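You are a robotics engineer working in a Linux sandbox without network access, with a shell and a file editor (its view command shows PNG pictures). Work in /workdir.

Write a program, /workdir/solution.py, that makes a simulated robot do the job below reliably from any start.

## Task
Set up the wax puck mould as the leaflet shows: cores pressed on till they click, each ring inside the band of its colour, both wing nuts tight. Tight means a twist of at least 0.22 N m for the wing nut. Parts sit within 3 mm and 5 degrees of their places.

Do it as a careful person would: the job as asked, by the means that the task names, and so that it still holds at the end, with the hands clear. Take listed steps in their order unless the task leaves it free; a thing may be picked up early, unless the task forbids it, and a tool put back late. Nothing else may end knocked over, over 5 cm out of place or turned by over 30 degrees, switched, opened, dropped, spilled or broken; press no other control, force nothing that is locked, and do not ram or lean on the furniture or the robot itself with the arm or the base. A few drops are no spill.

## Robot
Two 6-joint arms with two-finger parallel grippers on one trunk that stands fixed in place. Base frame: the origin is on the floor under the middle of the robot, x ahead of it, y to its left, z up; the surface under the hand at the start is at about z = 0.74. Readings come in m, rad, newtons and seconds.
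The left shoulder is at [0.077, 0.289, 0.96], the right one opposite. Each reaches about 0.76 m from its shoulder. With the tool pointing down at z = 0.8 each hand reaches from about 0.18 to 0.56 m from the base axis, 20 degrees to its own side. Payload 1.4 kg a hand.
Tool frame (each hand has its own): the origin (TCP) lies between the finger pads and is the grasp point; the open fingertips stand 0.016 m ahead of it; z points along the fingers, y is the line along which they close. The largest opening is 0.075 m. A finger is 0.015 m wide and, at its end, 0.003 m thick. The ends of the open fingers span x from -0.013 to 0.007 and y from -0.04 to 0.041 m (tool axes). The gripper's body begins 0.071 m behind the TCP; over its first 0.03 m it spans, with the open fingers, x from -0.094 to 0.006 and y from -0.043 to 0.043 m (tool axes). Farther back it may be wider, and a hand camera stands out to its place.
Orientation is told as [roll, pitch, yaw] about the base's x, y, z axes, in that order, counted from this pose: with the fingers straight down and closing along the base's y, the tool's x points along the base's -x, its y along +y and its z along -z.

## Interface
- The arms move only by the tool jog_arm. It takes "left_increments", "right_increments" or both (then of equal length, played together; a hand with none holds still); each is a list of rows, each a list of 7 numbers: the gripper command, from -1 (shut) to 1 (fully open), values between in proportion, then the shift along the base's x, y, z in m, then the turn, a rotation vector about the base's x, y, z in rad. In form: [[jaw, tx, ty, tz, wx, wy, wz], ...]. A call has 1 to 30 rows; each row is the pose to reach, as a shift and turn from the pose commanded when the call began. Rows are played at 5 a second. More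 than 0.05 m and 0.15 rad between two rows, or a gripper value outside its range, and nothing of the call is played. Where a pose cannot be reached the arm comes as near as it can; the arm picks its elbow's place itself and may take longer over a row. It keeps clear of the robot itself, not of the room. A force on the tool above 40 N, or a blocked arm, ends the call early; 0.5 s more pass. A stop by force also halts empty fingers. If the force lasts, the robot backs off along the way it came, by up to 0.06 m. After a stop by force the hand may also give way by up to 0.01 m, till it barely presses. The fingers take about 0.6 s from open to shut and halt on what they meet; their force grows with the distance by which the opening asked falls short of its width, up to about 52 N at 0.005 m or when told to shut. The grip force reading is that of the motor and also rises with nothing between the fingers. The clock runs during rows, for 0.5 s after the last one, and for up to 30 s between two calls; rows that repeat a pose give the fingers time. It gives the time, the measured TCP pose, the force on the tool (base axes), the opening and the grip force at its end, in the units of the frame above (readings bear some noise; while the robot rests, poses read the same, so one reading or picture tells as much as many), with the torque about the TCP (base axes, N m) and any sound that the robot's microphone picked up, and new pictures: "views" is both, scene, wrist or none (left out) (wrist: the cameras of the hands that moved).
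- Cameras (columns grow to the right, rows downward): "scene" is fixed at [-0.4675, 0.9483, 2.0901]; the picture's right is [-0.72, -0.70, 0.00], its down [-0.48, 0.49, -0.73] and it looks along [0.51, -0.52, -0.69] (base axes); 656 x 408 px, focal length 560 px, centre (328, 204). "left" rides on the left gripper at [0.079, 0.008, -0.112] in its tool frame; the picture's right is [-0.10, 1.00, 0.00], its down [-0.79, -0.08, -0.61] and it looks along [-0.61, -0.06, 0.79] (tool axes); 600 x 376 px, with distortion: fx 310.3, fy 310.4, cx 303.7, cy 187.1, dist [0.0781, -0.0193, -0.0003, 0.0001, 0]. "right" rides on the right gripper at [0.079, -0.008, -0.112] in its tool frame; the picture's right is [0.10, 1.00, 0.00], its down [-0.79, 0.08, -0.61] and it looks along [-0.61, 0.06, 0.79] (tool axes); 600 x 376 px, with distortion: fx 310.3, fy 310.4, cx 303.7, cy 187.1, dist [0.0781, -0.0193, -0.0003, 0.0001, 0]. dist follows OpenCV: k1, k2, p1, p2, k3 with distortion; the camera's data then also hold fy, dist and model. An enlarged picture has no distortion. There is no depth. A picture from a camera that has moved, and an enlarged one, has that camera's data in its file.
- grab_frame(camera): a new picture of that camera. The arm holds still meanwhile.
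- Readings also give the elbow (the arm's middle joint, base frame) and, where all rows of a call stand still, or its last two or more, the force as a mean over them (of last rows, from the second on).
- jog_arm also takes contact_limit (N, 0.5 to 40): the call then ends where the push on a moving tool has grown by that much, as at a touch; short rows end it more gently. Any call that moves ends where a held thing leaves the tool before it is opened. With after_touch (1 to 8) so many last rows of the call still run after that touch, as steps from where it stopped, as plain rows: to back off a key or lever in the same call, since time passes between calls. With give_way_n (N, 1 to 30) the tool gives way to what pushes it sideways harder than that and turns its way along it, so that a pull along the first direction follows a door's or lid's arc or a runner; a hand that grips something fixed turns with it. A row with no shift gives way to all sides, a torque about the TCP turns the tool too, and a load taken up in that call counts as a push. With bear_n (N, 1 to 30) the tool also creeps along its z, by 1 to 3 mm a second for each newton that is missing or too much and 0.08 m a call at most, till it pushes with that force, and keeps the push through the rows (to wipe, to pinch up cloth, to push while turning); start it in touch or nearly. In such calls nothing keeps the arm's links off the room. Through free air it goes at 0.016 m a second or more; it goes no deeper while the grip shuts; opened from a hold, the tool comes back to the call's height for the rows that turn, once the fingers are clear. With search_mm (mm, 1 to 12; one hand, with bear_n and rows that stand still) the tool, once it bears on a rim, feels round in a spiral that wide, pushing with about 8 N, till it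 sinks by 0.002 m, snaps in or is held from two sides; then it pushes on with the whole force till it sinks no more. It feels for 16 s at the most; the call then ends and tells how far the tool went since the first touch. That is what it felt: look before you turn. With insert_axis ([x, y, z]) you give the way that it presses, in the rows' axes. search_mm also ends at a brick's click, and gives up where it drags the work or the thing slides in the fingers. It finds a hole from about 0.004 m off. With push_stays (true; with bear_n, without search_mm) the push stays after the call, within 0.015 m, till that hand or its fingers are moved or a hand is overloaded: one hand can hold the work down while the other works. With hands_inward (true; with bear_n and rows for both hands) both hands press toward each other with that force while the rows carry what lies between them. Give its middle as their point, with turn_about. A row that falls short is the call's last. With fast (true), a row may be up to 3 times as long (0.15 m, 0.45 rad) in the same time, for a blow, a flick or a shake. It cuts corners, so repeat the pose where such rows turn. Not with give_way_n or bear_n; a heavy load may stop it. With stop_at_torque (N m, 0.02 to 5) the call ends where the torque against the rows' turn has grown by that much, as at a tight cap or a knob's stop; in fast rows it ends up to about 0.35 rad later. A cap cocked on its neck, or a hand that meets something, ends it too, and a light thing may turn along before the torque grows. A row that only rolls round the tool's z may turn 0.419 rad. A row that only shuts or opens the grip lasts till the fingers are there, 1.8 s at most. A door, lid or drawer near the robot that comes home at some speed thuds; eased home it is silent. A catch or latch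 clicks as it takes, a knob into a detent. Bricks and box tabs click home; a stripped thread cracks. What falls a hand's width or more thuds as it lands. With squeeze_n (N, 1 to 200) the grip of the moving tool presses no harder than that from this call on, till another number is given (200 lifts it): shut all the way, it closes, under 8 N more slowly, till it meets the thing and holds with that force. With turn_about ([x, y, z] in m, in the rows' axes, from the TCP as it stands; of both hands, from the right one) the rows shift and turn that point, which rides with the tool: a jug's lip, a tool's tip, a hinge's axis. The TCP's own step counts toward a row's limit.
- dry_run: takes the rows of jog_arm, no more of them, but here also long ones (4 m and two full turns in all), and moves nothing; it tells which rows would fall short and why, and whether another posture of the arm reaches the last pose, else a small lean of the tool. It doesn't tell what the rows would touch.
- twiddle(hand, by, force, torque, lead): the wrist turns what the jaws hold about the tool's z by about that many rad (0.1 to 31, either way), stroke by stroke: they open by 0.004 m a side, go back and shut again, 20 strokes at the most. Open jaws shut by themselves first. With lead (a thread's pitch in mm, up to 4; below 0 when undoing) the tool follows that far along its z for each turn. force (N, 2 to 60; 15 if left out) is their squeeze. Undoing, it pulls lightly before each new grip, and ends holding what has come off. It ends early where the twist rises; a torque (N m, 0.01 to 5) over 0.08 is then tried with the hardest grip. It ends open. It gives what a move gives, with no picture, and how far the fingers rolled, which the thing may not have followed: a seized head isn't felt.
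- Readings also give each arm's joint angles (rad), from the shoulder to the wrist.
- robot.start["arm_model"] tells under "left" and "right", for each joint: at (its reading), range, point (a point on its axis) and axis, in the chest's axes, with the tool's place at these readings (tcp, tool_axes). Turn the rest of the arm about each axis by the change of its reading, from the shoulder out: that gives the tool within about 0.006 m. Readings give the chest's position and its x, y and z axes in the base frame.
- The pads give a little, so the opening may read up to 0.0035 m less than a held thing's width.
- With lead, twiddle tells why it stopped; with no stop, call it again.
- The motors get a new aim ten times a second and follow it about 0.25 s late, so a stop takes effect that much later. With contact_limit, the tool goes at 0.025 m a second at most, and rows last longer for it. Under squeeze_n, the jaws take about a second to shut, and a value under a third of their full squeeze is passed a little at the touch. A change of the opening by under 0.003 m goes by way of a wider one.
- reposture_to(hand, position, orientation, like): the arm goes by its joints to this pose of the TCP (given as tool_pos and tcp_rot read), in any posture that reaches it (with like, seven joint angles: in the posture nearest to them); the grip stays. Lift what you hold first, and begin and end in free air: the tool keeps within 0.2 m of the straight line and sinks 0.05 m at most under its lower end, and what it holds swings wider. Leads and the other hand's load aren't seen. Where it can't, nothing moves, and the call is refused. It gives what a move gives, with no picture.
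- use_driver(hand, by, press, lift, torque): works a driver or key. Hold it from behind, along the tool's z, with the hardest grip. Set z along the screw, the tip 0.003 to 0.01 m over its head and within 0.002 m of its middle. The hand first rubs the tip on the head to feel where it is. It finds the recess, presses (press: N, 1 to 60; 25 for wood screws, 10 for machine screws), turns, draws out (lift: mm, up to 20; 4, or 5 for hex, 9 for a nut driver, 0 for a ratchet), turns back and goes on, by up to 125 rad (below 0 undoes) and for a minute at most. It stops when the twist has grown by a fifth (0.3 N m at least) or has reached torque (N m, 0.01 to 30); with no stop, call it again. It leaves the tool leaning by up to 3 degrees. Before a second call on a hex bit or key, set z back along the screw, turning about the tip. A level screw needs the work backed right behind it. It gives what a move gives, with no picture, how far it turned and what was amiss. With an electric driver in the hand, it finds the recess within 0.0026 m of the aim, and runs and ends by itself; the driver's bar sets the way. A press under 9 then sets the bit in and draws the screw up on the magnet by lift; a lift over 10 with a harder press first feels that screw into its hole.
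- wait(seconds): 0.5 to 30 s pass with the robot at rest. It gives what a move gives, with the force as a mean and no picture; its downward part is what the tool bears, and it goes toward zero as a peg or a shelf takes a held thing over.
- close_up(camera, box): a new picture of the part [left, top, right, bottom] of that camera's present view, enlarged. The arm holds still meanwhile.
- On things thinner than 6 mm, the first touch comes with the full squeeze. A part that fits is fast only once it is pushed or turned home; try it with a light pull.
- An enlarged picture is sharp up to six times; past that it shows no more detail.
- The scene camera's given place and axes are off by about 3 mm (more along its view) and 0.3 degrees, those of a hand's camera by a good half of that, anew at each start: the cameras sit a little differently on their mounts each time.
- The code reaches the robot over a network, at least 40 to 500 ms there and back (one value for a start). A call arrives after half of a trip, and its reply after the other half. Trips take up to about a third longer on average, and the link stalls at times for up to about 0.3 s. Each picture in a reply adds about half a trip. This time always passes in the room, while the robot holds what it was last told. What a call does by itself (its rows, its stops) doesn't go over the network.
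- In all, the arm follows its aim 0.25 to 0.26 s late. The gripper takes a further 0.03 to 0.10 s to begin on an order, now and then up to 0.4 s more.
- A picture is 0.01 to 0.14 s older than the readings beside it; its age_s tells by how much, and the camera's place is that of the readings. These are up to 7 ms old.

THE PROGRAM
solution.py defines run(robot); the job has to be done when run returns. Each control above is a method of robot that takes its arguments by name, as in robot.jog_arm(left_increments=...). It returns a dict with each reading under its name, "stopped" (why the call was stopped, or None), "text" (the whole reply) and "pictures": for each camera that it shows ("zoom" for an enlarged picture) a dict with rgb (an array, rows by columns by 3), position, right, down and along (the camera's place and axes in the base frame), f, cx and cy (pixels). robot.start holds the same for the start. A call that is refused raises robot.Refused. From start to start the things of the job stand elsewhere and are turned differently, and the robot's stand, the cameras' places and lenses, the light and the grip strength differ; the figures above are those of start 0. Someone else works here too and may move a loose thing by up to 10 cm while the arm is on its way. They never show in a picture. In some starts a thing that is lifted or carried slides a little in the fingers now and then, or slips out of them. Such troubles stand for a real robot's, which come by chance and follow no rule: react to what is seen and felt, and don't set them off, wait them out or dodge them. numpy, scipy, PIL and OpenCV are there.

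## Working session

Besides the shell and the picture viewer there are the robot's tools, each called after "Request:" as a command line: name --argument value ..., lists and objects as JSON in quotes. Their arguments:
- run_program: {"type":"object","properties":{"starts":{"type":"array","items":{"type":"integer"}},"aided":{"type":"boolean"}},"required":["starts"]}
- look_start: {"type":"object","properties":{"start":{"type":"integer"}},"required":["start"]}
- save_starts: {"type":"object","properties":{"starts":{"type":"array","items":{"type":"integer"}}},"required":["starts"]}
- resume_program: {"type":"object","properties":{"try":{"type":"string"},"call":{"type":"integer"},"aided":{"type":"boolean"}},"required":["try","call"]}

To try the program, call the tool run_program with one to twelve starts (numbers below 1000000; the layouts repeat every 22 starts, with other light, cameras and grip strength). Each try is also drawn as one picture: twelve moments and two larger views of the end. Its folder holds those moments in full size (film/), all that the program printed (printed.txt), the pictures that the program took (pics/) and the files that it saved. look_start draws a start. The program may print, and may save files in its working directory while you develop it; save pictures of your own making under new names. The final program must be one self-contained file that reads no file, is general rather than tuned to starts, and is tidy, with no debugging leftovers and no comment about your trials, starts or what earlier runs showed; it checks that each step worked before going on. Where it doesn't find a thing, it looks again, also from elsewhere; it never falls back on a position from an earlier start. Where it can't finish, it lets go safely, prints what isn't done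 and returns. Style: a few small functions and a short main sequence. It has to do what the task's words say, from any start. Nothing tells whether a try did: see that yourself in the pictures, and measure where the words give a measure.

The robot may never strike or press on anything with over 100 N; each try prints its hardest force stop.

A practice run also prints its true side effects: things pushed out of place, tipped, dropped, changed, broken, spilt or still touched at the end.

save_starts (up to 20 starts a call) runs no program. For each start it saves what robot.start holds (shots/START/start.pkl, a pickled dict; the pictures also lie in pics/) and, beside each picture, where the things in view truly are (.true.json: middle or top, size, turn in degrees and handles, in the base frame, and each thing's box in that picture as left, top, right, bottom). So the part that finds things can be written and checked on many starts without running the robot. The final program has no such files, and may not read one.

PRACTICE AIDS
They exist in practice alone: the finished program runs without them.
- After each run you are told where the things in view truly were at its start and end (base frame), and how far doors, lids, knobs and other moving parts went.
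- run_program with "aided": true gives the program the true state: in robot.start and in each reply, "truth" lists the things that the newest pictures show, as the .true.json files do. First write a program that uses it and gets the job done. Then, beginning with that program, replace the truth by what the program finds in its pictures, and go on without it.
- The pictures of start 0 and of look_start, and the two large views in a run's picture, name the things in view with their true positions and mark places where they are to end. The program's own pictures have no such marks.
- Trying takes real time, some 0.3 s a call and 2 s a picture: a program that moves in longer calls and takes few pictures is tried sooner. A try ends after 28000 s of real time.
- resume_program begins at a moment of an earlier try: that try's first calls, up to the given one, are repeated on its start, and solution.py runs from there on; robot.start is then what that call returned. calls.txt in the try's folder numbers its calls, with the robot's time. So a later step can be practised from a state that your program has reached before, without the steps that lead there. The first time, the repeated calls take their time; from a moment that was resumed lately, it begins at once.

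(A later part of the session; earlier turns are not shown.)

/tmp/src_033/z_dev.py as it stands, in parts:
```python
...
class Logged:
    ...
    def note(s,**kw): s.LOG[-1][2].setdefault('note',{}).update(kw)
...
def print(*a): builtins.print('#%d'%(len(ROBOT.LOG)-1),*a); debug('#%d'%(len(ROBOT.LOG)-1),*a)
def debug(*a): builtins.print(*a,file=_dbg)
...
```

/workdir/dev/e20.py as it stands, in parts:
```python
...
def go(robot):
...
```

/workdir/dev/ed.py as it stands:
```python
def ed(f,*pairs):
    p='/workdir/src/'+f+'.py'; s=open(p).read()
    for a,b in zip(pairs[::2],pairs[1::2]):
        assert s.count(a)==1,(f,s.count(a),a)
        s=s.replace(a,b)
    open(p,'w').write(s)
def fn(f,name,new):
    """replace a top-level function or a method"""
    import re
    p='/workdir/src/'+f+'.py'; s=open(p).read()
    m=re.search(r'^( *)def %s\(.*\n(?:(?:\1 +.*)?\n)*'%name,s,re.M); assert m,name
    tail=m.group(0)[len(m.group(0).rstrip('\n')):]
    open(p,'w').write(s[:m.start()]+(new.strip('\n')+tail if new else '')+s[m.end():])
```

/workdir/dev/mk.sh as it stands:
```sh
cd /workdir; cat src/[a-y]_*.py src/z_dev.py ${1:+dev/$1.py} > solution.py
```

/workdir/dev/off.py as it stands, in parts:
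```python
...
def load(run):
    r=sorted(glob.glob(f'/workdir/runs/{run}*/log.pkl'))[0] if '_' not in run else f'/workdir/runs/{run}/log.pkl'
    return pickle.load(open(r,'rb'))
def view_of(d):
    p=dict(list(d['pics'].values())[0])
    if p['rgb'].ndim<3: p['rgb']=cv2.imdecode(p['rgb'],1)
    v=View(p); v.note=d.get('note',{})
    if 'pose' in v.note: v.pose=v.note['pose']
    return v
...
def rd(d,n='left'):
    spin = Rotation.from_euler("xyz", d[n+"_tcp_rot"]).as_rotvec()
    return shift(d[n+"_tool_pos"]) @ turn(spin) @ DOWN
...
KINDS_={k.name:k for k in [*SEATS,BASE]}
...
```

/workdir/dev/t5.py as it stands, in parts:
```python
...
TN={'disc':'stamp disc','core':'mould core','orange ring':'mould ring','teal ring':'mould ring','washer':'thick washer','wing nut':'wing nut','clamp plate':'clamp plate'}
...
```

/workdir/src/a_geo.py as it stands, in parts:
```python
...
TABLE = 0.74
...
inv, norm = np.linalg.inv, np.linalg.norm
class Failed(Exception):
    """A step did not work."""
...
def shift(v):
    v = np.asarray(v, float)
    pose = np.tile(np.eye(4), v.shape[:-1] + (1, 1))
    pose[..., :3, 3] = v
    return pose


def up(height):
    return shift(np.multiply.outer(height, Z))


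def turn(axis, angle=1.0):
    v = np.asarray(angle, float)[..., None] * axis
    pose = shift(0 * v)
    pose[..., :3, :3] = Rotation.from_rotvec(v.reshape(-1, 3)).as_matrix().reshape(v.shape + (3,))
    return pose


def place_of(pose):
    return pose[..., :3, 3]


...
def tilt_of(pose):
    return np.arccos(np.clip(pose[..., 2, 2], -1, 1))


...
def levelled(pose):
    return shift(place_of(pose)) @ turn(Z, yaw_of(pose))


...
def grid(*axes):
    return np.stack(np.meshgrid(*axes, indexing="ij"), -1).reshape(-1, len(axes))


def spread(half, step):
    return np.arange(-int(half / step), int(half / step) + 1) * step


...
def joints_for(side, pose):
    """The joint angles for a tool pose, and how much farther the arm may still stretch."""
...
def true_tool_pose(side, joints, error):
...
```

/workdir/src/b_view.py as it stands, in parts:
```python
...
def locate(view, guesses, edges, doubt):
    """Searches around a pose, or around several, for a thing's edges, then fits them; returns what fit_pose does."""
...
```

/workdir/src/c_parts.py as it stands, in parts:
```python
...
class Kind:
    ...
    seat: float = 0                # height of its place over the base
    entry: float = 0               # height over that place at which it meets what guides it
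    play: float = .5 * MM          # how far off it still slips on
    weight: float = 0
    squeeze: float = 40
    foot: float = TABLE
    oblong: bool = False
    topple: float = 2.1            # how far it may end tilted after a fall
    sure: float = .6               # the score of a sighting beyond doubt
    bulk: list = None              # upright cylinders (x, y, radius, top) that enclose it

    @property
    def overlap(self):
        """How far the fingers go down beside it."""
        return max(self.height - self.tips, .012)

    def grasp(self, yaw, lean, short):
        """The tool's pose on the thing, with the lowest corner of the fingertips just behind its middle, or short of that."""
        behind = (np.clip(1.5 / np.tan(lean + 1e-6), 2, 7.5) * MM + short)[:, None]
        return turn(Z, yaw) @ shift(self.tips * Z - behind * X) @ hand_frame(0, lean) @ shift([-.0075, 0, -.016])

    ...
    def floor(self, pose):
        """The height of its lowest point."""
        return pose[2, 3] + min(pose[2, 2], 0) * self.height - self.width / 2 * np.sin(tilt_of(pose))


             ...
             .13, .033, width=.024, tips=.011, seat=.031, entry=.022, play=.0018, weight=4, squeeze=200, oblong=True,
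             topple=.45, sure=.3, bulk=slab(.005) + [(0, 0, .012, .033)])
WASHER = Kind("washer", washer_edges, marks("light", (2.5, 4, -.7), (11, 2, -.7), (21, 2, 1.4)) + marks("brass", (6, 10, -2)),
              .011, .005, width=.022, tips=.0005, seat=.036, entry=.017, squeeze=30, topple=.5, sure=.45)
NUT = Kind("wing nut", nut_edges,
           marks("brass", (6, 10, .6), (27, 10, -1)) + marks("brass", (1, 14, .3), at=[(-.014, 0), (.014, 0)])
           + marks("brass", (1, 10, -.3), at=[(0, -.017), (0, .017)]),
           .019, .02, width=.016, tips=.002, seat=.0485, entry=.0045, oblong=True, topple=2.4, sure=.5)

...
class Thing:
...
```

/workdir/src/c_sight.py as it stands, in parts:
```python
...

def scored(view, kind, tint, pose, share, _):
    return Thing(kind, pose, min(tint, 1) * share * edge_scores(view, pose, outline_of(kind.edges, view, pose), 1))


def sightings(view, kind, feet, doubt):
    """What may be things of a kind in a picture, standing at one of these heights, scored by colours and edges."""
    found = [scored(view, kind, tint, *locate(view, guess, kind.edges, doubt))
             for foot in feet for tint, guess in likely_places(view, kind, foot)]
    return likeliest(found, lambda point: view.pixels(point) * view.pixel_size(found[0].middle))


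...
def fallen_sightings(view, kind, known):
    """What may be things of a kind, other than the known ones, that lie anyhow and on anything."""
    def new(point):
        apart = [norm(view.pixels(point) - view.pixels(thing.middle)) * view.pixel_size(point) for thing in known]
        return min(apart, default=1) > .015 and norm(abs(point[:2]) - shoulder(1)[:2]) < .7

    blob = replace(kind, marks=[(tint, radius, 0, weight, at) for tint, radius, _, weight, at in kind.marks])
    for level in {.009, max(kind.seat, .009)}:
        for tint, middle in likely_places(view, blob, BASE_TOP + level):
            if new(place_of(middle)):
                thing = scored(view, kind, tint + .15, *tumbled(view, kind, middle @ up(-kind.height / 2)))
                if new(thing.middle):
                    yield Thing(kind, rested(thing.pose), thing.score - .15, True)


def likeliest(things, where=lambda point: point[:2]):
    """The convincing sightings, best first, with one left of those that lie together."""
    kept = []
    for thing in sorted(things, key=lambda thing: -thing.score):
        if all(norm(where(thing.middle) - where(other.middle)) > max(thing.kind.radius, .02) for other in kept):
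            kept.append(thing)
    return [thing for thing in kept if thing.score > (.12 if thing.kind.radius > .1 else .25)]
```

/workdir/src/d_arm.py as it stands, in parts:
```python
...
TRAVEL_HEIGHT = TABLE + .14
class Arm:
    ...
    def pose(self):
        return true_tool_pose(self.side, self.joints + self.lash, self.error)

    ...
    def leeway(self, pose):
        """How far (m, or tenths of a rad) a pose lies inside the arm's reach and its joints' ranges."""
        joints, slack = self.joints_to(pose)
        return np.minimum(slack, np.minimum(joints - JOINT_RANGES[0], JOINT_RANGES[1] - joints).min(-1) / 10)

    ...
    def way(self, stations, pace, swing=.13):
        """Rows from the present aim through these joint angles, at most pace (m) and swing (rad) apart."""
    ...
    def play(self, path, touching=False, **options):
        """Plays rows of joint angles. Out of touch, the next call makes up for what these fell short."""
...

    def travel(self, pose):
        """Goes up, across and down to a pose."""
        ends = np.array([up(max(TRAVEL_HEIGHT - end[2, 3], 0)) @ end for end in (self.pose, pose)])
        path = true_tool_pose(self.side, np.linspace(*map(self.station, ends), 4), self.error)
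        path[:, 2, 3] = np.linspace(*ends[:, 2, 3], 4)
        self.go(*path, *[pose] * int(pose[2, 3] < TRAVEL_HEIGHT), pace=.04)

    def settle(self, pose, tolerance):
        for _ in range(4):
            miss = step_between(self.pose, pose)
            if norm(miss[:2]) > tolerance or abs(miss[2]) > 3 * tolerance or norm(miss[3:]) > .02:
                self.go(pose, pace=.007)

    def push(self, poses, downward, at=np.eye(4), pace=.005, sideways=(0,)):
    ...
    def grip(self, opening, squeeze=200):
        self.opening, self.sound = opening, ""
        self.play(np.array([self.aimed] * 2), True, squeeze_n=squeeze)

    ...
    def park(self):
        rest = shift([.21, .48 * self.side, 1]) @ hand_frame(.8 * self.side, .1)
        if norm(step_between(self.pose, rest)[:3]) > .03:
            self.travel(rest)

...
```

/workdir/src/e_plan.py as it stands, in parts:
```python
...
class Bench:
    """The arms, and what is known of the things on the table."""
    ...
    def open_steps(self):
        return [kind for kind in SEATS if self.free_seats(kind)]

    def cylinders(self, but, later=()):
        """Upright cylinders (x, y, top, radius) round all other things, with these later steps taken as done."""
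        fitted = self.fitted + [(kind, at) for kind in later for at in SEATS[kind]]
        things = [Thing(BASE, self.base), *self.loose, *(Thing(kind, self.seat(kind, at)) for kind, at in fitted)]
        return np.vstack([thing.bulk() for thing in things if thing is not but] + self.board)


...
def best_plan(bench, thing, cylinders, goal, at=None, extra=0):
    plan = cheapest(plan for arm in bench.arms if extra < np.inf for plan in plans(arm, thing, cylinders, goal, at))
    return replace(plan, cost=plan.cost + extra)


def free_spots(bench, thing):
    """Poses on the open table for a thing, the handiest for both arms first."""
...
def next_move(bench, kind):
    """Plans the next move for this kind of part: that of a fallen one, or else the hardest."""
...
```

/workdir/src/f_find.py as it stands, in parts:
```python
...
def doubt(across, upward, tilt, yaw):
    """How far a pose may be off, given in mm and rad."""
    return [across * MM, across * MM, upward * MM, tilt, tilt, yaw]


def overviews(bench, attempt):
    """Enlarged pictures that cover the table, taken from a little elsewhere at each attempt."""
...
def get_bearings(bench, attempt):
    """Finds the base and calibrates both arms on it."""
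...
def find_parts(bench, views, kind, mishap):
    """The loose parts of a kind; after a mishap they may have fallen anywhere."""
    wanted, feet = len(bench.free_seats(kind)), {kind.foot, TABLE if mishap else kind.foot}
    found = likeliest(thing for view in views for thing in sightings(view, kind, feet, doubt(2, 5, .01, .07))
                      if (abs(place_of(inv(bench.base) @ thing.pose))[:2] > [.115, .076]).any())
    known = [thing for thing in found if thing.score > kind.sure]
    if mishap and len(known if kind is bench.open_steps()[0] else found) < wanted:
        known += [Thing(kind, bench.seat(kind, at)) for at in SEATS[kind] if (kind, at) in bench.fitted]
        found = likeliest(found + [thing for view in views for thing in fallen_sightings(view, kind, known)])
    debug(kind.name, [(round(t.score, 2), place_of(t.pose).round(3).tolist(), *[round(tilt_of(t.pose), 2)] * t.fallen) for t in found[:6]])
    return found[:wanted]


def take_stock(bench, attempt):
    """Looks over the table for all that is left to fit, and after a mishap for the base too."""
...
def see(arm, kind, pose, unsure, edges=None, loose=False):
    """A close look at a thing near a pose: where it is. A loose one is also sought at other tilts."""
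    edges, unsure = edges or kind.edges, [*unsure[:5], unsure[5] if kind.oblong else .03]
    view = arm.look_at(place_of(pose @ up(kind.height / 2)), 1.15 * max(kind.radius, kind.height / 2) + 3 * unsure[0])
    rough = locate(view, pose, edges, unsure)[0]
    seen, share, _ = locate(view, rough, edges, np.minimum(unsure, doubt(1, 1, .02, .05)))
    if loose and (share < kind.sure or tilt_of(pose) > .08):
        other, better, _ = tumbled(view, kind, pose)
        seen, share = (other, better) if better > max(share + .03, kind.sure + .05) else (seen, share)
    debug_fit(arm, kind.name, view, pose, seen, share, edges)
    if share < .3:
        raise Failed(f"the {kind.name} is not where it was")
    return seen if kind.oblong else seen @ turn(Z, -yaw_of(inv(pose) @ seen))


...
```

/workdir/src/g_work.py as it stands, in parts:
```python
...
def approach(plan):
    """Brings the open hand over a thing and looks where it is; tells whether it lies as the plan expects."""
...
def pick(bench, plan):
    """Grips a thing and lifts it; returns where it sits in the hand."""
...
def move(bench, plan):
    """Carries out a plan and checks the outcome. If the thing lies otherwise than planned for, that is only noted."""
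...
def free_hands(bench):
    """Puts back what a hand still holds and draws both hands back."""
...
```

```bash
cd /workdir/runs; for s in 4 7 13; do echo == $s; ls -la --time-style=full-iso 034_start$s; tail -5 034_start$s/debug.txt | cut -c1-250; tail -8 034_start$s/printed.txt; tail -2 034_start$s/calls.txt | cut -c1-200; done; ls -la --time-style=full-iso 034_start{0,14,18}/log.pkl; cd ../dev; cat > t7.py <<'E'
from off import *
L=load('034_start18')
for k in range(60,74):
    n,kw,d=L[k]; print(k,n,[a for a in kw],d.get('left_tool_pos'),d.get('right_tool_pos'),d.get('left_joint angles'),d.get('right_joint angles'),d['text'][:200].split('\n')[0])
E
python3 t7.py
```

```text
== 4
total 5364
drwxr-xr-x  4 agent agent    4096 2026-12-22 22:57:48.868139183 +0000 .
drwxr-xr-x 71 agent agent    4096 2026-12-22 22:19:59.940043483 +0000 ..
drwxr-xr-x  2 agent agent   12288 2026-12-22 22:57:48.960139187 +0000 .link
-rw-r--r--  1 agent agent    3581 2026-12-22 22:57:48.876139183 +0000 debug.txt
-rw-r--r--  1 agent agent 5384470 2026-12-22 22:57:48.876139183 +0000 log.pkl
drwxr-xr-x  2 agent agent    4096 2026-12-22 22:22:59.580980520 +0000 pics
-rw-r--r--  1 agent agent    1822 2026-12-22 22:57:48.880139184 +0000 printed.txt
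-rw-r--r--  1 agent agent   70427 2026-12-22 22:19:39.626355052 +0000 solution.py
washer [(0.64, [0.496, -0.37, 0.74])]
wing nut [(0.68, [0.309, 0.019, 0.737]), (0.4, [0.449, 0.345, 0.744], 1.52), (0.28, [0.369, 0.022, 0.75], 0.97), (0.27, [0.304, 0.206, 0.783], 1.96), (0.26, [0.358, 0.054, 0.751], 0.9)]
plan leans [46, -36] tilts 1.43 0.0
MOVE core right None cost 3.1 lean 0.63 [ 0.387 -0.374  0.76 ] #140
cpu 811 325
    ~~~~~~~~~^^^^^^^^^^^^^^^^^^^^^^^^^^^^^^^^^^^^^^^^^^
  File "solution.py", line 627, in play
    self.reply = self.robot.jog_arm(**{f"{self.name}_increments": [[jaw, *row] for row in rows]}, **options)
                 ~~~~~~~~~~~~~~~~~~^^^^^^^^^^^^^^^^^^^^^^^^^^^^^^^^^^^^^^^^^^^^^^^^^^^^^^^^^^^^^^^^^^^^^^^^^
  File "solution.py", line 1349, in f
    if time.time()-T0>LIMIT*60 or len(s.LOG)>1600: raise RuntimeError('dev guard')
                                                   ^^^^^^^^^^^^^^^^^^^^^^^^^^^^^^^
RuntimeError: dev guard
== 7
total 5296
drwxr-xr-x  4 agent agent    4096 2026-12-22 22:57:29.932138384 +0000 .
drwxr-xr-x 71 agent agent    4096 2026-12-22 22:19:59.940043483 +0000 ..
drwxr-xr-x  2 agent agent   12288 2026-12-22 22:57:30.036138389 +0000 .link
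-rw-r--r--  1 agent agent    3616 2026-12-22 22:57:29.940138385 +0000 debug.txt
-rw-r--r--  1 agent agent 5315807 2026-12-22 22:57:29.940138385 +0000 log.pkl
drwxr-xr-x  2 agent agent    4096 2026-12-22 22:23:07.857953470 +0000 pics
-rw-r--r--  1 agent agent    1822 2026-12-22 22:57:29.944138385 +0000 printed.txt
-rw-r--r--  1 agent agent   70427 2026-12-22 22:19:37.647447896 +0000 solution.py
washer [(0.62, [0.576, -0.116, 0.739]), (0.6, [0.323, -0.26, 0.738])]
wing nut [(0.4, [0.288, 0.067, 0.741], 1.6), (0.35, [0.311, -0.439, 0.745], 1.4), (0.28, [0.497, 0.178, 0.748], 1.99), (0.27, [0.485, 0.341, 0.779], 1.97), (0.27, [0.27, 0.037, 0.78], 1.51), (0.26, [0.452, 0.139, 0.746], 1.16)]
plan leans [44, -36] tilts 1.4 0.0
MOVE core left None cost 3.0 lean 0.63 [0.449 0.379 0.773] #145
cpu 788 328
    ~~~~~~~~~^^^^^^^^^^^^^^^^^^^^^^^^^^^^^^^^^^^^^^^^^^
  File "solution.py", line 627, in play
    self.reply = self.robot.jog_arm(**{f"{self.name}_increments": [[jaw, *row] for row in rows]}, **options)
                 ~~~~~~~~~~~~~~~~~~^^^^^^^^^^^^^^^^^^^^^^^^^^^^^^^^^^^^^^^^^^^^^^^^^^^^^^^^^^^^^^^^^^^^^^^^^
  File "solution.py", line 1349, in f
    if time.time()-T0>LIMIT*60 or len(s.LOG)>1600: raise RuntimeError('dev guard')
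                                                   ^^^^^^^^^^^^^^^^^^^^^^^^^^^^^^^
RuntimeError: dev guard
== 13
total 5040
drwxr-xr-x  4 agent agent    4096 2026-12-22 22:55:49.684134156 +0000 .
drwxr-xr-x 71 agent agent    4096 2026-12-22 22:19:59.940043483 +0000 ..
drwxr-xr-x  2 agent agent   12288 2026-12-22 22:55:49.856134163 +0000 .link
-rw-r--r--  1 agent agent    3525 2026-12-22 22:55:49.692134156 +0000 debug.txt
-rw-r--r--  1 agent agent 5050972 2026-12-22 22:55:49.692134156 +0000 log.pkl
drwxr-xr-x  2 agent agent    4096 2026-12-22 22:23:00.916215405 +0000 pics
-rw-r--r--  1 agent agent    1822 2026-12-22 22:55:49.700134157 +0000 printed.txt
-rw-r--r--  1 agent agent   70427 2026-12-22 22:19:58.634699567 +0000 solution.py
washer [(0.63, [0.617, -0.053, 0.738]), (0.53, [0.291, -0.258, 0.734])]
wing nut [(0.65, [0.337, -0.141, 0.74]), (0.55, [0.273, -0.337, 0.738], 1.52), (0.33, [0.41, 0.141, 0.805], 2.08), (0.31, [0.44, 0.223, 0.791], 2.09), (0.28, [0.417, 0.28, 0.743], 1.11), (0.27, [0.453, 0.311, 0.76], 1.94)]
plan leans [50, -40] tilts 1.57 0.0
MOVE core left None cost 8.1 lean 0.70 [0.191 0.058 0.746] #132
cpu 708 325
    ~~~~~~~~~^^^^^^^^^^^^^^^^^^^^^^^^^^^^^^^^^^^^^^^^^^
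  File "solution.py", line 627, in play
    self.reply = self.robot.jog_arm(**{f"{self.name}_increments": [[jaw, *row] for row in rows]}, **options)
                 ~~~~~~~~~~~~~~~~~~^^^^^^^^^^^^^^^^^^^^^^^^^^^^^^^^^^^^^^^^^^^^^^^^^^^^^^^^^^^^^^^^^^^^^^^^^
  File "solution.py", line 1349, in f
    if time.time()-T0>LIMIT*60 or len(s.LOG)>1600: raise RuntimeError('dev guard')
                                                   ^^^^^^^^^^^^^^^^^^^^^^^^^^^^^^^
RuntimeError: dev guard
-rw-r--r-- 1 agent agent 5846276 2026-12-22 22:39:21.544092478 +0000 034_start0/log.pkl
-rw-r--r-- 1 agent agent 5180359 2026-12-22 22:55:26.076133160 +0000 034_start14/log.pkl
-rw-r--r-- 1 agent agent 4308233 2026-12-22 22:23:00.168236520 +0000 034_start18/log.pkl
60 close_up ['camera', 'box'] None None None None 2.96 times; it has an f, cx and cy of its own
61 jog_arm ['right_increments'] [0.2158, 0.4828, 1.0005] [0.3361, -0.3092, 0.8024] [-0.874, -0.079, 0.0, 1.805, 1.278, 1.55, -0.028] [-0.061, 0.19, 0.0, 2.382, 0.293, 1.552, 0.105] clock: 122.7
62 jog_arm ['right_increments'] [0.2158, 0.4828, 1.0005] [0.3609, 0.0996, 0.8342] [-0.874, -0.079, 0.0, 1.805, 1.278, 1.55, -0.028] [0.909, 0.913, 0.0, 1.075, 0.88, 1.536, 0.052] clock: 127.6
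63 jog_arm ['right_increments'] [0.2158, 0.4828, 1.0005] [0.3151, 0.0554, 0.7612] [-0.874, -0.079, 0.0, 1.805, 1.278, 1.55, -0.028] [0.977, 1.353, 0.0, 0.578, 1.414, 1.669, 0.077] clock: 129.9
64 jog_arm ['right_increments', 'squeeze_n'] [0.2158, 0.4828, 1.0005] [0.3132, 0.0525, 0.7584] [-0.874, -0.079, 0.0, 1.805, 1.278, 1.55, -0.028] [0.979, 1.36, 0.0, 0.579, 1.419, 1.674, 0.077] clock: 131.4
65 jog_arm ['right_increments'] [0.2158, 0.4828, 1.0005] [0.3077, 0.0485, 0.7999] [-0.874, -0.079, 0.0, 1.805, 1.278, 1.55, -0.028] [0.981, 1.223, 0.0, 0.681, 1.443, 1.667, 0.082] clock: 133.3
66 close_up ['camera', 'box'] None None None None 2.24 times; it has an f, cx and cy of its own
67 jog_arm ['right_increments'] [0.2158, 0.4829, 1.0005] [0.3093, 0.0531, 0.8288] [-0.874, -0.079, 0.0, 1.805, 1.276, 1.55, -0.028] [0.983, 1.147, 0.0, 0.702, 1.449, 1.665, 0.084] clock: 144.7
68 close_up ['camera', 'box'] None None None None 1.99 times; it has an f, cx and cy of its own
69 jog_arm ['right_increments'] [0.2158, 0.4829, 1.0005] [0.31, 0.0537, 0.8437] [-0.874, -0.079, 0.0, 1.805, 1.276, 1.55, -0.028] [0.983, 1.107, 0.0, 0.716, 1.454, 1.662, 0.082] clock: 149.5
70 close_up ['camera', 'box'] None None None None 2.61 times; it has an f, cx and cy of its own
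71 jog_arm ['right_increments'] [0.2157, 0.4829, 1.0005] [0.3136, 0.0546, 0.862] [-0.874, -0.079, 0.0, 1.805, 1.276, 1.55, -0.028] [0.977, 1.059, 0.0, 0.723, 1.456, 1.663, 0.08] clock: 160.4
72 jog_arm ['left_increments'] [0.4988, 0.2194, 1.0132] [0.3136, 0.0545, 0.8619] [0.166, 0.656, 0.0, 0.805, 1.389, 1.581, 0.204] [0.977, 1.059, 0.0, 0.723, 1.456, 1.663, 0.08] clock: 164.5
73 close_up ['camera', 'box'] None None None None 1.99 times; it has an f, cx and cy of its owntail: cannot open '034_start4/calls.txt' for reading: No such file or directory
tail: cannot open '034_start7/calls.txt' for reading: No such file or directory
tail: cannot open '034_start13/calls.txt' for reading: No such file or directory
```

```bash
cd /workdir/dev; cat > t7.py <<'E'
from off import *
np.set_printoptions(precision=3)
L=load('034_start18')
for k in 62,63,64,65,67,69,71:
    n,kw,d=L[k]; R=np.array(kw['right_increments']); j,s=joints_for(-1,rd(d,'right'))
    print(k,len(R),R[0,1:],R[-1,1:],j,round(s,3),[l for l in d['text'].split('\n') if not l.startswith(('left_','right_','clock','chest'))], d['right_wrist_force'])
print(L[0][2]['arm_model']['right'])
E
python3 t7.py; grep -l "out of reach" ../runs/03[23]*/calls.txt | wc -l; python3 - <<'E'
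import sys; sys.path.insert(0,'/workdir/dev')
import pickle,glob,re
for r in sorted(glob.glob('/workdir/runs/03[34]*/log.pkl')):
    L=pickle.load(open(r,'rb'))
    for k,(n,kw,d) in enumerate(L):
        if n=='jog_arm':
            t=[l for l in d['text'].split('\n') if re.search('reach|short|limit',l)]
            if t: print(r.split('/')[-2],k,t[0][:260])
E
```

```text
62 20 [ 0.001 -0.     0.007  0.     0.    -0.   ] [ 0.022  0.409  0.025 -0.001  0.01   1.029] [ 0.909  0.914 -0.498 -0.69   0.037 -0.052] 0.037 ["right joints allow a turn about the tool's z of: [2.094, -2.094]"] [-0.3, -0.3, -0.9]
63 7 [-0.003 -0.003 -0.006 -0.032  0.016  0.   ] [-0.065 -0.07  -0.068 -0.58   0.257  0.04 ] [ 0.978  1.349 -0.987 -0.162 -0.097 -0.075] 0.001 ["right joints allow a turn about the tool's z of: [1.92, -2.094]"] [-4.4, -6.8, 7.7]
64 2 [0. 0. 0. 0. 0. 0.] [0. 0. 0. 0. 0. 0.] [ 0.979  1.358 -0.987 -0.154 -0.103 -0.076] 0.001 ["right joints allow a turn about the tool's z of: [1.92, -2.094]"] [1.1, 1.3, 2.4]
65 20 [ 0.001  0.002  0.011  0.009 -0.007  0.   ] [-0.02  -0.211  0.037  0.251 -0.193 -1.511] [ 0.982  1.223 -0.886 -0.131 -0.095 -0.081] 0.006 ['right hand out of reach, approached as far as the arm can: row 3 (row 3: joint 4 at its end (1 is at the shoulder); short by 0.03 m and 0.017 rad)', "right joints allow a turn about the tool's z of: [1.92, -2.094]"] [-0.1, 0.7, -0.7]
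67 18 [ 0.001  0.003  0.011  0.015 -0.01   0.   ] [ 0.05  -0.315  0.035  0.569 -0.753 -0.759] [ 0.983  1.147 -0.869 -0.122 -0.093 -0.084] 0.007 ['right hand out of reach, approached as far as the arm can: row 2 (row 2: joint 4 at its end (1 is at the shoulder); short by 0.011 m and 0.0 rad)', "right joints allow a turn about the tool's z of: [1.92, -2.094]"] [-1.4, -3.3, -0.7]
69 22 [ 0.001  0.002  0.007  0.01  -0.006  0.   ] [-0.019 -0.205 -0.03   0.175  0.046  1.636] [ 0.982  1.108 -0.86  -0.115 -0.092 -0.083] 0.007 ['right hand out of reach, approached as far as the arm can: row 2 (row 2: joint 4 at its end (1 is at the shoulder); short by 0.01 m and 0.017 rad)', "right joints allow a turn about the tool's z of: [1.92, -2.094]"] [-0.6, 0.3, 0.6]
71 24 [ 0.001  0.003  0.01   0.013 -0.009  0.   ] [-0.102 -0.55   0.155  0.167 -0.333 -1.71 ] [ 0.977  1.058 -0.846 -0.117 -0.094 -0.082] 0.008 ['right hand out of reach, approached as far as the arm can: row 2 (row 2: joint 4 at its end (1 is at the shoulder); short by 0.011 m and 0.017 rad)', "right joints allow a turn about the tool's z of: [1.92, -2.094]"] [0.0, 0.5, -0.6]
{'at': [0.68941, 0.13073, 0.0, 1.5406, 1.45875, 1.56521, 0.68975], 'range': [[-2.58309, 3.01942], [-1.53589, 2.05949], [0.0, 0.0], [0.03491, 3.05433], [-1.53589, 1.53589], [0.03491, 3.10669], [-2.05949, 2.05949]], 'point': [[0.06, -0.3, -0.0409], [0.0754, -0.2873, 0.0], [0.0754, -0.2873, 0.0], [0.102, -0.2654, 0.2617], [0.2947, -0.1065, 0.2968], [0.3259, -0.0809, 0.2233], [0.2956, -0.1056, 0.1876]], 'axis': [[0.0, 0.0, 1.0], [-0.6361, 0.7716, 0.0], [0.0, 0.0, 0.0], [-0.6361, 0.7716, 0.0], [-0.6361, 0.7716, 0.0], [-0.7716, -0.636, -0.0114], [0.0052, 0.0116, -0.9999]], 'slides': [False, False, False, False, False, False, False], 'tcp': [0.2522, -0.104, 0.0563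], 'tool_axes': [[-1.0, 0.0004, -0.0052], [0.0003, 0.9999, 0.0116], [0.0052, 0.0116, -0.9999]]}
0
034_start0 5 right hand out of reach, approached as far as the arm can: row 3 (row 3: the arm would meet the other arm; short by 0.003 m and 0.017 rad)
034_start0 7 right hand out of reach, approached as far as the arm can: row 3 (row 3: the arm would meet the other arm; short by 0.008 m and 0.087 rad)
034_start0 9 right hand out of reach, approached as far as the arm can: row 3 (row 3: the arm would meet the other arm; short by 0.006 m and 0.105 rad)
034_start0 11 right hand out of reach, approached as far as the arm can: row 3 (row 3: the arm would meet the other arm; short by 0.009 m and 0.105 rad)
034_start18 65 right hand out of reach, approached as far as the arm can: row 3 (row 3: joint 4 at its end (1 is at the shoulder); short by 0.03 m and 0.017 rad)
034_start18 67 right hand out of reach, approached as far as the arm can: row 2 (row 2: joint 4 at its end (1 is at the shoulder); short by 0.011 m and 0.0 rad)
034_start18 69 right hand out of reach, approached as far as the arm can: row 2 (row 2: joint 4 at its end (1 is at the shoulder); short by 0.01 m and 0.017 rad)
034_start18 71 right hand out of reach, approached as far as the arm can: row 2 (row 2: joint 4 at its end (1 is at the shoulder); short by 0.011 m and 0.017 rad)
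034_start18 78 left hand out of reach, approached as far as the arm can: row 3 (row 3: the arm would meet the other arm; short by 0.022 m and 0.017 rad)
034_start18 81 left hand out of reach, approached as far as the arm can: row 2 (row 2: the arm would meet the other arm; short by 0.009 m and 0.0 rad)
034_start18 85 right hand out of reach, approached as far as the arm can: row 2 (row 2: joint 4 at its end (1 is at the shoulder); short by 0.008 m and 0.017 rad)
```

```bash
cd /workdir/dev && python3 - <<'E'
from ed import *
fn('c_sight','tumbled','''
def unsteady(pose):
    return abs(np.sin(2 * tilt_of(pose))) > .25


def weighed(kind, pose, share, _):
    """A fit's pose and share, less something if the thing neither stands nor lies flat, or sinks into the table."""
    sunk = max(TABLE - .004 - kind.floor(pose), 0)
    return pose, (share - .1 * unsteady(pose) - 10 * sunk) * (tilt_of(pose) < kind.topple + .1)


def tumbled(view, kind, pose):
    """Locates a thing near a pose, however it may be tilted; returns what weighed does."""
    middle, step = up(kind.height / 2), .0045 / max(kind.radius, kind.height / 2)
    tilts = grid(spread(kind.topple, step), spread(kind.topple, step), [0])
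    spins = turn(tilts[norm(tilts, axis=1) < kind.topple])[:, None] @ turn(Z, spread(kind.oblong, 1) * 1.3 * step)
    guesses, fits = levelled(pose @ middle) @ spins @ inv(middle), []
    for some in unsteady(guesses), ~unsteady(guesses):
        rough = locate(view, guesses[some], kind.edges, doubt(6, 12, .15, .15))[0]
        for farther in np.outer(spread(.09, .02), place_of(rough @ middle - view.pose)):
            fits.append(weighed(kind, *locate(view, shift(farther) @ rough, kind.edges, doubt(1, 3, .1, .039))))
    return max(fits, key=lambda fit: fit[1])
''')
ed('c_sight','def scored(view, kind, tint, pose, share, _):','def scored(view, kind, tint, pose, share):',
'*locate(view, guess, kind.edges, doubt))','*locate(view, guess, kind.edges, doubt)[:2])',
'thing.score - .15, True)','.65 * thing.score, True)')
ed('f_find','''    if mishap and len(known if kind is bench.open_steps()[0] else found) < wanted:''','''    if mishap and kind is bench.open_steps()[0] and len(known) < wanted:''',
'''    seen, share, _ = locate(view, rough, edges, np.minimum(unsure, doubt(1, 1, .02, .05)))
    if loose and (share < kind.sure or tilt_of(pose) > .08):
        other, better, _ = tumbled(view, kind, pose)
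        seen, share = (other, better) if better > max(share + .03, kind.sure + .05) else (seen, share)
''','''    seen, share, _ = fit = locate(view, rough, edges, np.minimum(unsure, doubt(1, 1, .02, .05)))
    if loose and (share < kind.clear or tilt_of(pose) > .08):
        other, better = tumbled(view, kind, pose)
        if better > max(weighed(kind, *fit)[1] + .03, kind.sure):
            seen, share = other, better
''')
ed('c_parts','''    sure: float = .6               # the score of a sighting beyond doubt
''','''    sure: float = .6               # the score of a sighting beyond doubt
    clear: float = .8              # the share of its outline that a close look should find
''','topple=.45, sure=.3,','topple=.45, sure=.3, clear=.3,','topple=.5, sure=.45)','topple=.5, sure=.45, clear=.55)','topple=2.4, sure=.5)','topple=2.4, sure=.5, clear=.6)')
fn('d_arm','travel','''
    def travel(self, pose):
        """Goes up, across and down to a pose; if the arm is at full stretch on the way, it draws in and sets out anew."""
        for _ in range(3):
            ends = np.array([up(max(TRAVEL_HEIGHT - end[2, 3], 0)) @ end for end in (self.pose, pose)])
            path = true_tool_pose(self.side, np.linspace(*map(self.station, ends), 4), self.error)
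            path[:, 2, 3] = np.linspace(*ends[:, 2, 3], 4)
            self.go(*path, *[pose] * int(pose[2, 3] < TRAVEL_HEIGHT), pace=.04)
            if "out of reach" not in self.reply["text"] or norm(place_of(self.pose - pose)) < .03:
                return
            self.play(self.way([self.joints + [0, -.15, .15, 0, 0, 0]], .02))
        raise Failed(f"the {self.name} hand does not get where it should")
''')
E
cat > t8.py <<'E'
from t5 import *
import types
from multiprocessing import Pool
cv2.setNumThreads(1)
def one(a):
    run,k0,name=a; kind=KINDS_[name]; out=[]
    L=load(run); ks=[j for j in range(k0,k0+40) if j<len(L) and 'pics' in L[j][2] and 'kind' not in L[j][2]['note']][:16]; V=[view_of(L[k][2]) for k in ks]
    st=[pickle.loads(L[k][2]['note']['state']) for k in range(ks[0]) if 'state' in L[k][2].get('note',{})][-1]
    out.append(str((run,ks[0],{(tuple(t['centre']),t['tilt']) for k in ks for t in L[k][2].get('truth') or [] if t['name']==TN[kind.name]})))
    b=Bench.__new__(Bench); b.base=st['base']; b.fitted=[(KINDS_[n],at) for n,at in st['fitted']]; b.open_steps=lambda:[kind]
    import off; off.debug=lambda *a:None
    t0=time.time(); F=find_parts(b,V,kind,True)
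    out.append('   %ds '%(time.time()-t0)+str([('%.2f'%t.score,(t.middle*1000).round().tolist(),round(np.degrees(tilt_of(t.pose)))) for t in F]))
    return '\n'.join(out)
J={'n':[('033_start36',541,'wing nut'),('033_start36',578,'wing nut')],'c':[('034_start0',104,'core'),('034_start3',101,'core'),('032_start3',268,'core'),('032_start19',92,'disc')]}
for o in Pool(2).imap(one,[j for c in sys.argv[1] for j in J[c]]): print(o)
E
cat > t9.py <<'E'
from off import *
import off,types
ims=[]
def dbg(arm,name,v,guess,P,s,edges):
    print(run,k,round(v.note['share'],2),'->',round(s,2),Thing(kind,P).middle*1000,np.degrees(tilt_of(P)).round(),round(time.time()-t0,1))
off.debug_fit=dbg
for run,ks in ('033_start36',[660,767,571]),('034_start3',[129,166,169]),('034_start14',[134,137]),('033_start42',[339,373,409,478,480]):
  L=load(run)
  for k in ks:
    if 'pics' not in L[k][2]: continue
    v=view_of(L[k][2]); kind=KINDS_[v.note['kind']]; t0=time.time()
    with suppress(Failed): see(types.SimpleNamespace(look_at=lambda *a:v),kind,v.note['guess'],doubt(5,4,.01,.1),loose=True)
E
export OMP_NUM_THREADS=1; python3 t9.py; python3 t8.py nc
```

```text
033_start36 660 0.59 -> 0.68 [548.68 254.71 746.86] 92.0 11.0
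033_start36 767 0.6 -> 0.7 [547.58 253.76 749.72] 93.0 10.9
033_start36 571 0.84 -> 0.85 [509.82 155.46 810.23] 55.0 10.9
034_start3 129 1.0 -> 1.0 [ 484.85 -326.2   748.92] 94.0 2.3
034_start3 166 1.0 -> 1.0 [ 488.12 -496.4   763.94] 2.0 2.0
034_start3 169 0.69 -> 0.7 [570.48 122.32 750.67] 90.0 2.1
034_start14 134 0.75 -> 0.16 [271.58  59.11 760.46] 99.0 2.0
034_start14 137 0.94 -> 0.94 [284.28  55.58 748.99] 93.0 2.1
033_start42 339 0.6 -> 0.6 [205.06 -59.41 755.67] 0.0 4.6
033_start42 373 0.57 -> 0.57 [205.19 -59.39 755.78] 0.0 4.7
033_start42 409 0.51 -> 0.5 [204.97 -59.63 755.91] 0.0 4.8
033_start42 478 0.61 -> 0.54 [205.98 -60.19 755.64] 0.0 4.5
033_start42 480 0.53 -> 0.23 [215.89 -62.08 761.88] 109.0 4.5
('033_start36', 545, set())
   43s [('0.60', [415.0, -274.0, 748.0], 1), ('0.41', [515.0, 157.0, 806.0], 54)]
('033_start36', 582, set())
   67s [('0.56', [416.0, -273.0, 747.0], 1), ('0.30', [550.0, 252.0, 749.0], 80)]
('034_start0', 109, {((0.223, 0.087, 0.761), 27), ((0.291, 0.158, 0.747), 92), ((0.446, -0.414, 0.76), 0), ((0.408, -0.289, 0.76), 0)})
   178s [('0.70', [412.0, -289.0, 763.0], 1), ('0.67', [452.0, -415.0, 762.0], 1), ('0.59', [292.0, 162.0, 749.0], 89), ('0.52', [222.0, 97.0, 774.0], 23)]
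('034_start3', 103, {((0.576, 0.111, 0.747), 92), ((0.449, -0.473, 0.76), 0), ((0.491, -0.499, 0.76), 0), ((0.489, -0.33, 0.747), 92)})
   222s [('0.60', [486.0, -325.0, 751.0], 96), ('0.59', [448.0, -469.0, 761.0], 1), ('0.57', [491.0, -495.0, 761.0], 1), ('0.52', [573.0, 118.0, 743.0], 93)]
('032_start3', 268, {((0.415, -0.135, 0.783), 0), ((0.413, -0.055, 0.783), 0), ((0.497, -0.133, 0.783), 0), ((0.533, -0.04, 0.766), 108)})
   192s [('0.53', [526.0, -41.0, 769.0], 109)]
('032_start19', 96, {((0.458, -0.146, 0.753), 158), ((0.5, 0.037, 0.762), 0), ((0.508, -0.136, 0.758), 0), ((0.5, 0.103, 0.762), 0)})
   12s [('0.81', [486.0, 40.0, 753.0], 1), ('0.80', [484.0, 108.0, 755.0], 0), ('0.48', [446.0, -138.0, 749.0], 21)]
```

```bash
cd /workdir/dev && python3 - <<'E'
from ed import *
ed('c_sight','(.12 if thing.kind.radius > .1 else .25)','(.12 if thing.kind.radius > .1 else .2 if thing.fallen else .25)')
E
cat > e21.py <<'E'
import os
N=int(os.getcwd().split('start')[-1])
def drop_test(robot):
    b=Bench(robot); free_hands(b); get_bearings(b,0); take_stock(b,0); rng=np.random.default_rng(N)
    _lp=likely_places
    def lp(view,kind,foot): return [r for r in _lp(view,kind,foot) if kind.name!='wing nut' or min(norm(np.array(b.board)[:,:2]-r[1][:2,3],axis=1))>.07]
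    globals()['likely_places']=lp
    for kind in NUT,NUT:
        try:
            t=[t for t in b.loose if t.kind is kind and not t.fallen][0]; spots=free_spots(b,t)[:80]
            for _ in range(20):
                p=best_plan(b,t,b.cylinders(t),spots[rng.integers(len(spots))])
                if p.cost<5 and p.arm.leeway(up(.03)@p.end@p.grasp@turn(X,1.))>.02: break
            b.arms[p.arm.side>0].park(); approach(p); held=pick(b,p)
            T=up(.03)@p.end@inv(held); p.arm.travel(T); p.arm.go(T@turn(X,1.),pace=.03); p.arm.grip(.04); b.carrying=None; p.arm.go(up(.08)@T@turn(X,1.),pace=.03)
            t.pose=p.end; t.fallen=True
        except Failed as e: print('drop',e); b.carrying=None
    for a in b.arms: a.tried=[]
    for attempt in range(1,5):
        try:
            free_hands(b); views=overviews(b,attempt); kind=NUT; b.open_steps=lambda:[kind]
            b.loose=[t for t in b.loose if t.kind is not kind]+find_parts(b,views,kind,True)
            for _ in range(9):
                for t in b.loose: t.fallen=tilt_of(t.pose)>.1 or t.score<.5
                if not any(t.fallen for t in b.loose if t.kind is kind): break
                p=next_move(b,kind); p.thing and setattr(p.thing,'score',1)
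                if p.arm: debug('plan leans',[round(np.degrees(np.arcsin(-(T@p.grasp)[2,0]))) for T in (p.start,p.end)],'tilts',round(tilt_of(p.start),2),round(tilt_of(p.end),2))
                if p.at: b.arms[p.arm.side>0].park(); approach(p); continue
                move(b,p); debug('now tilt',round(tilt_of(p.thing.pose),2))
            free_hands(b); return print('recovered')
        except Failed as e: print('Setback:',e)
if N<22: go=drop_test
E
sh mk.sh e21
```

```text
(no output)
```

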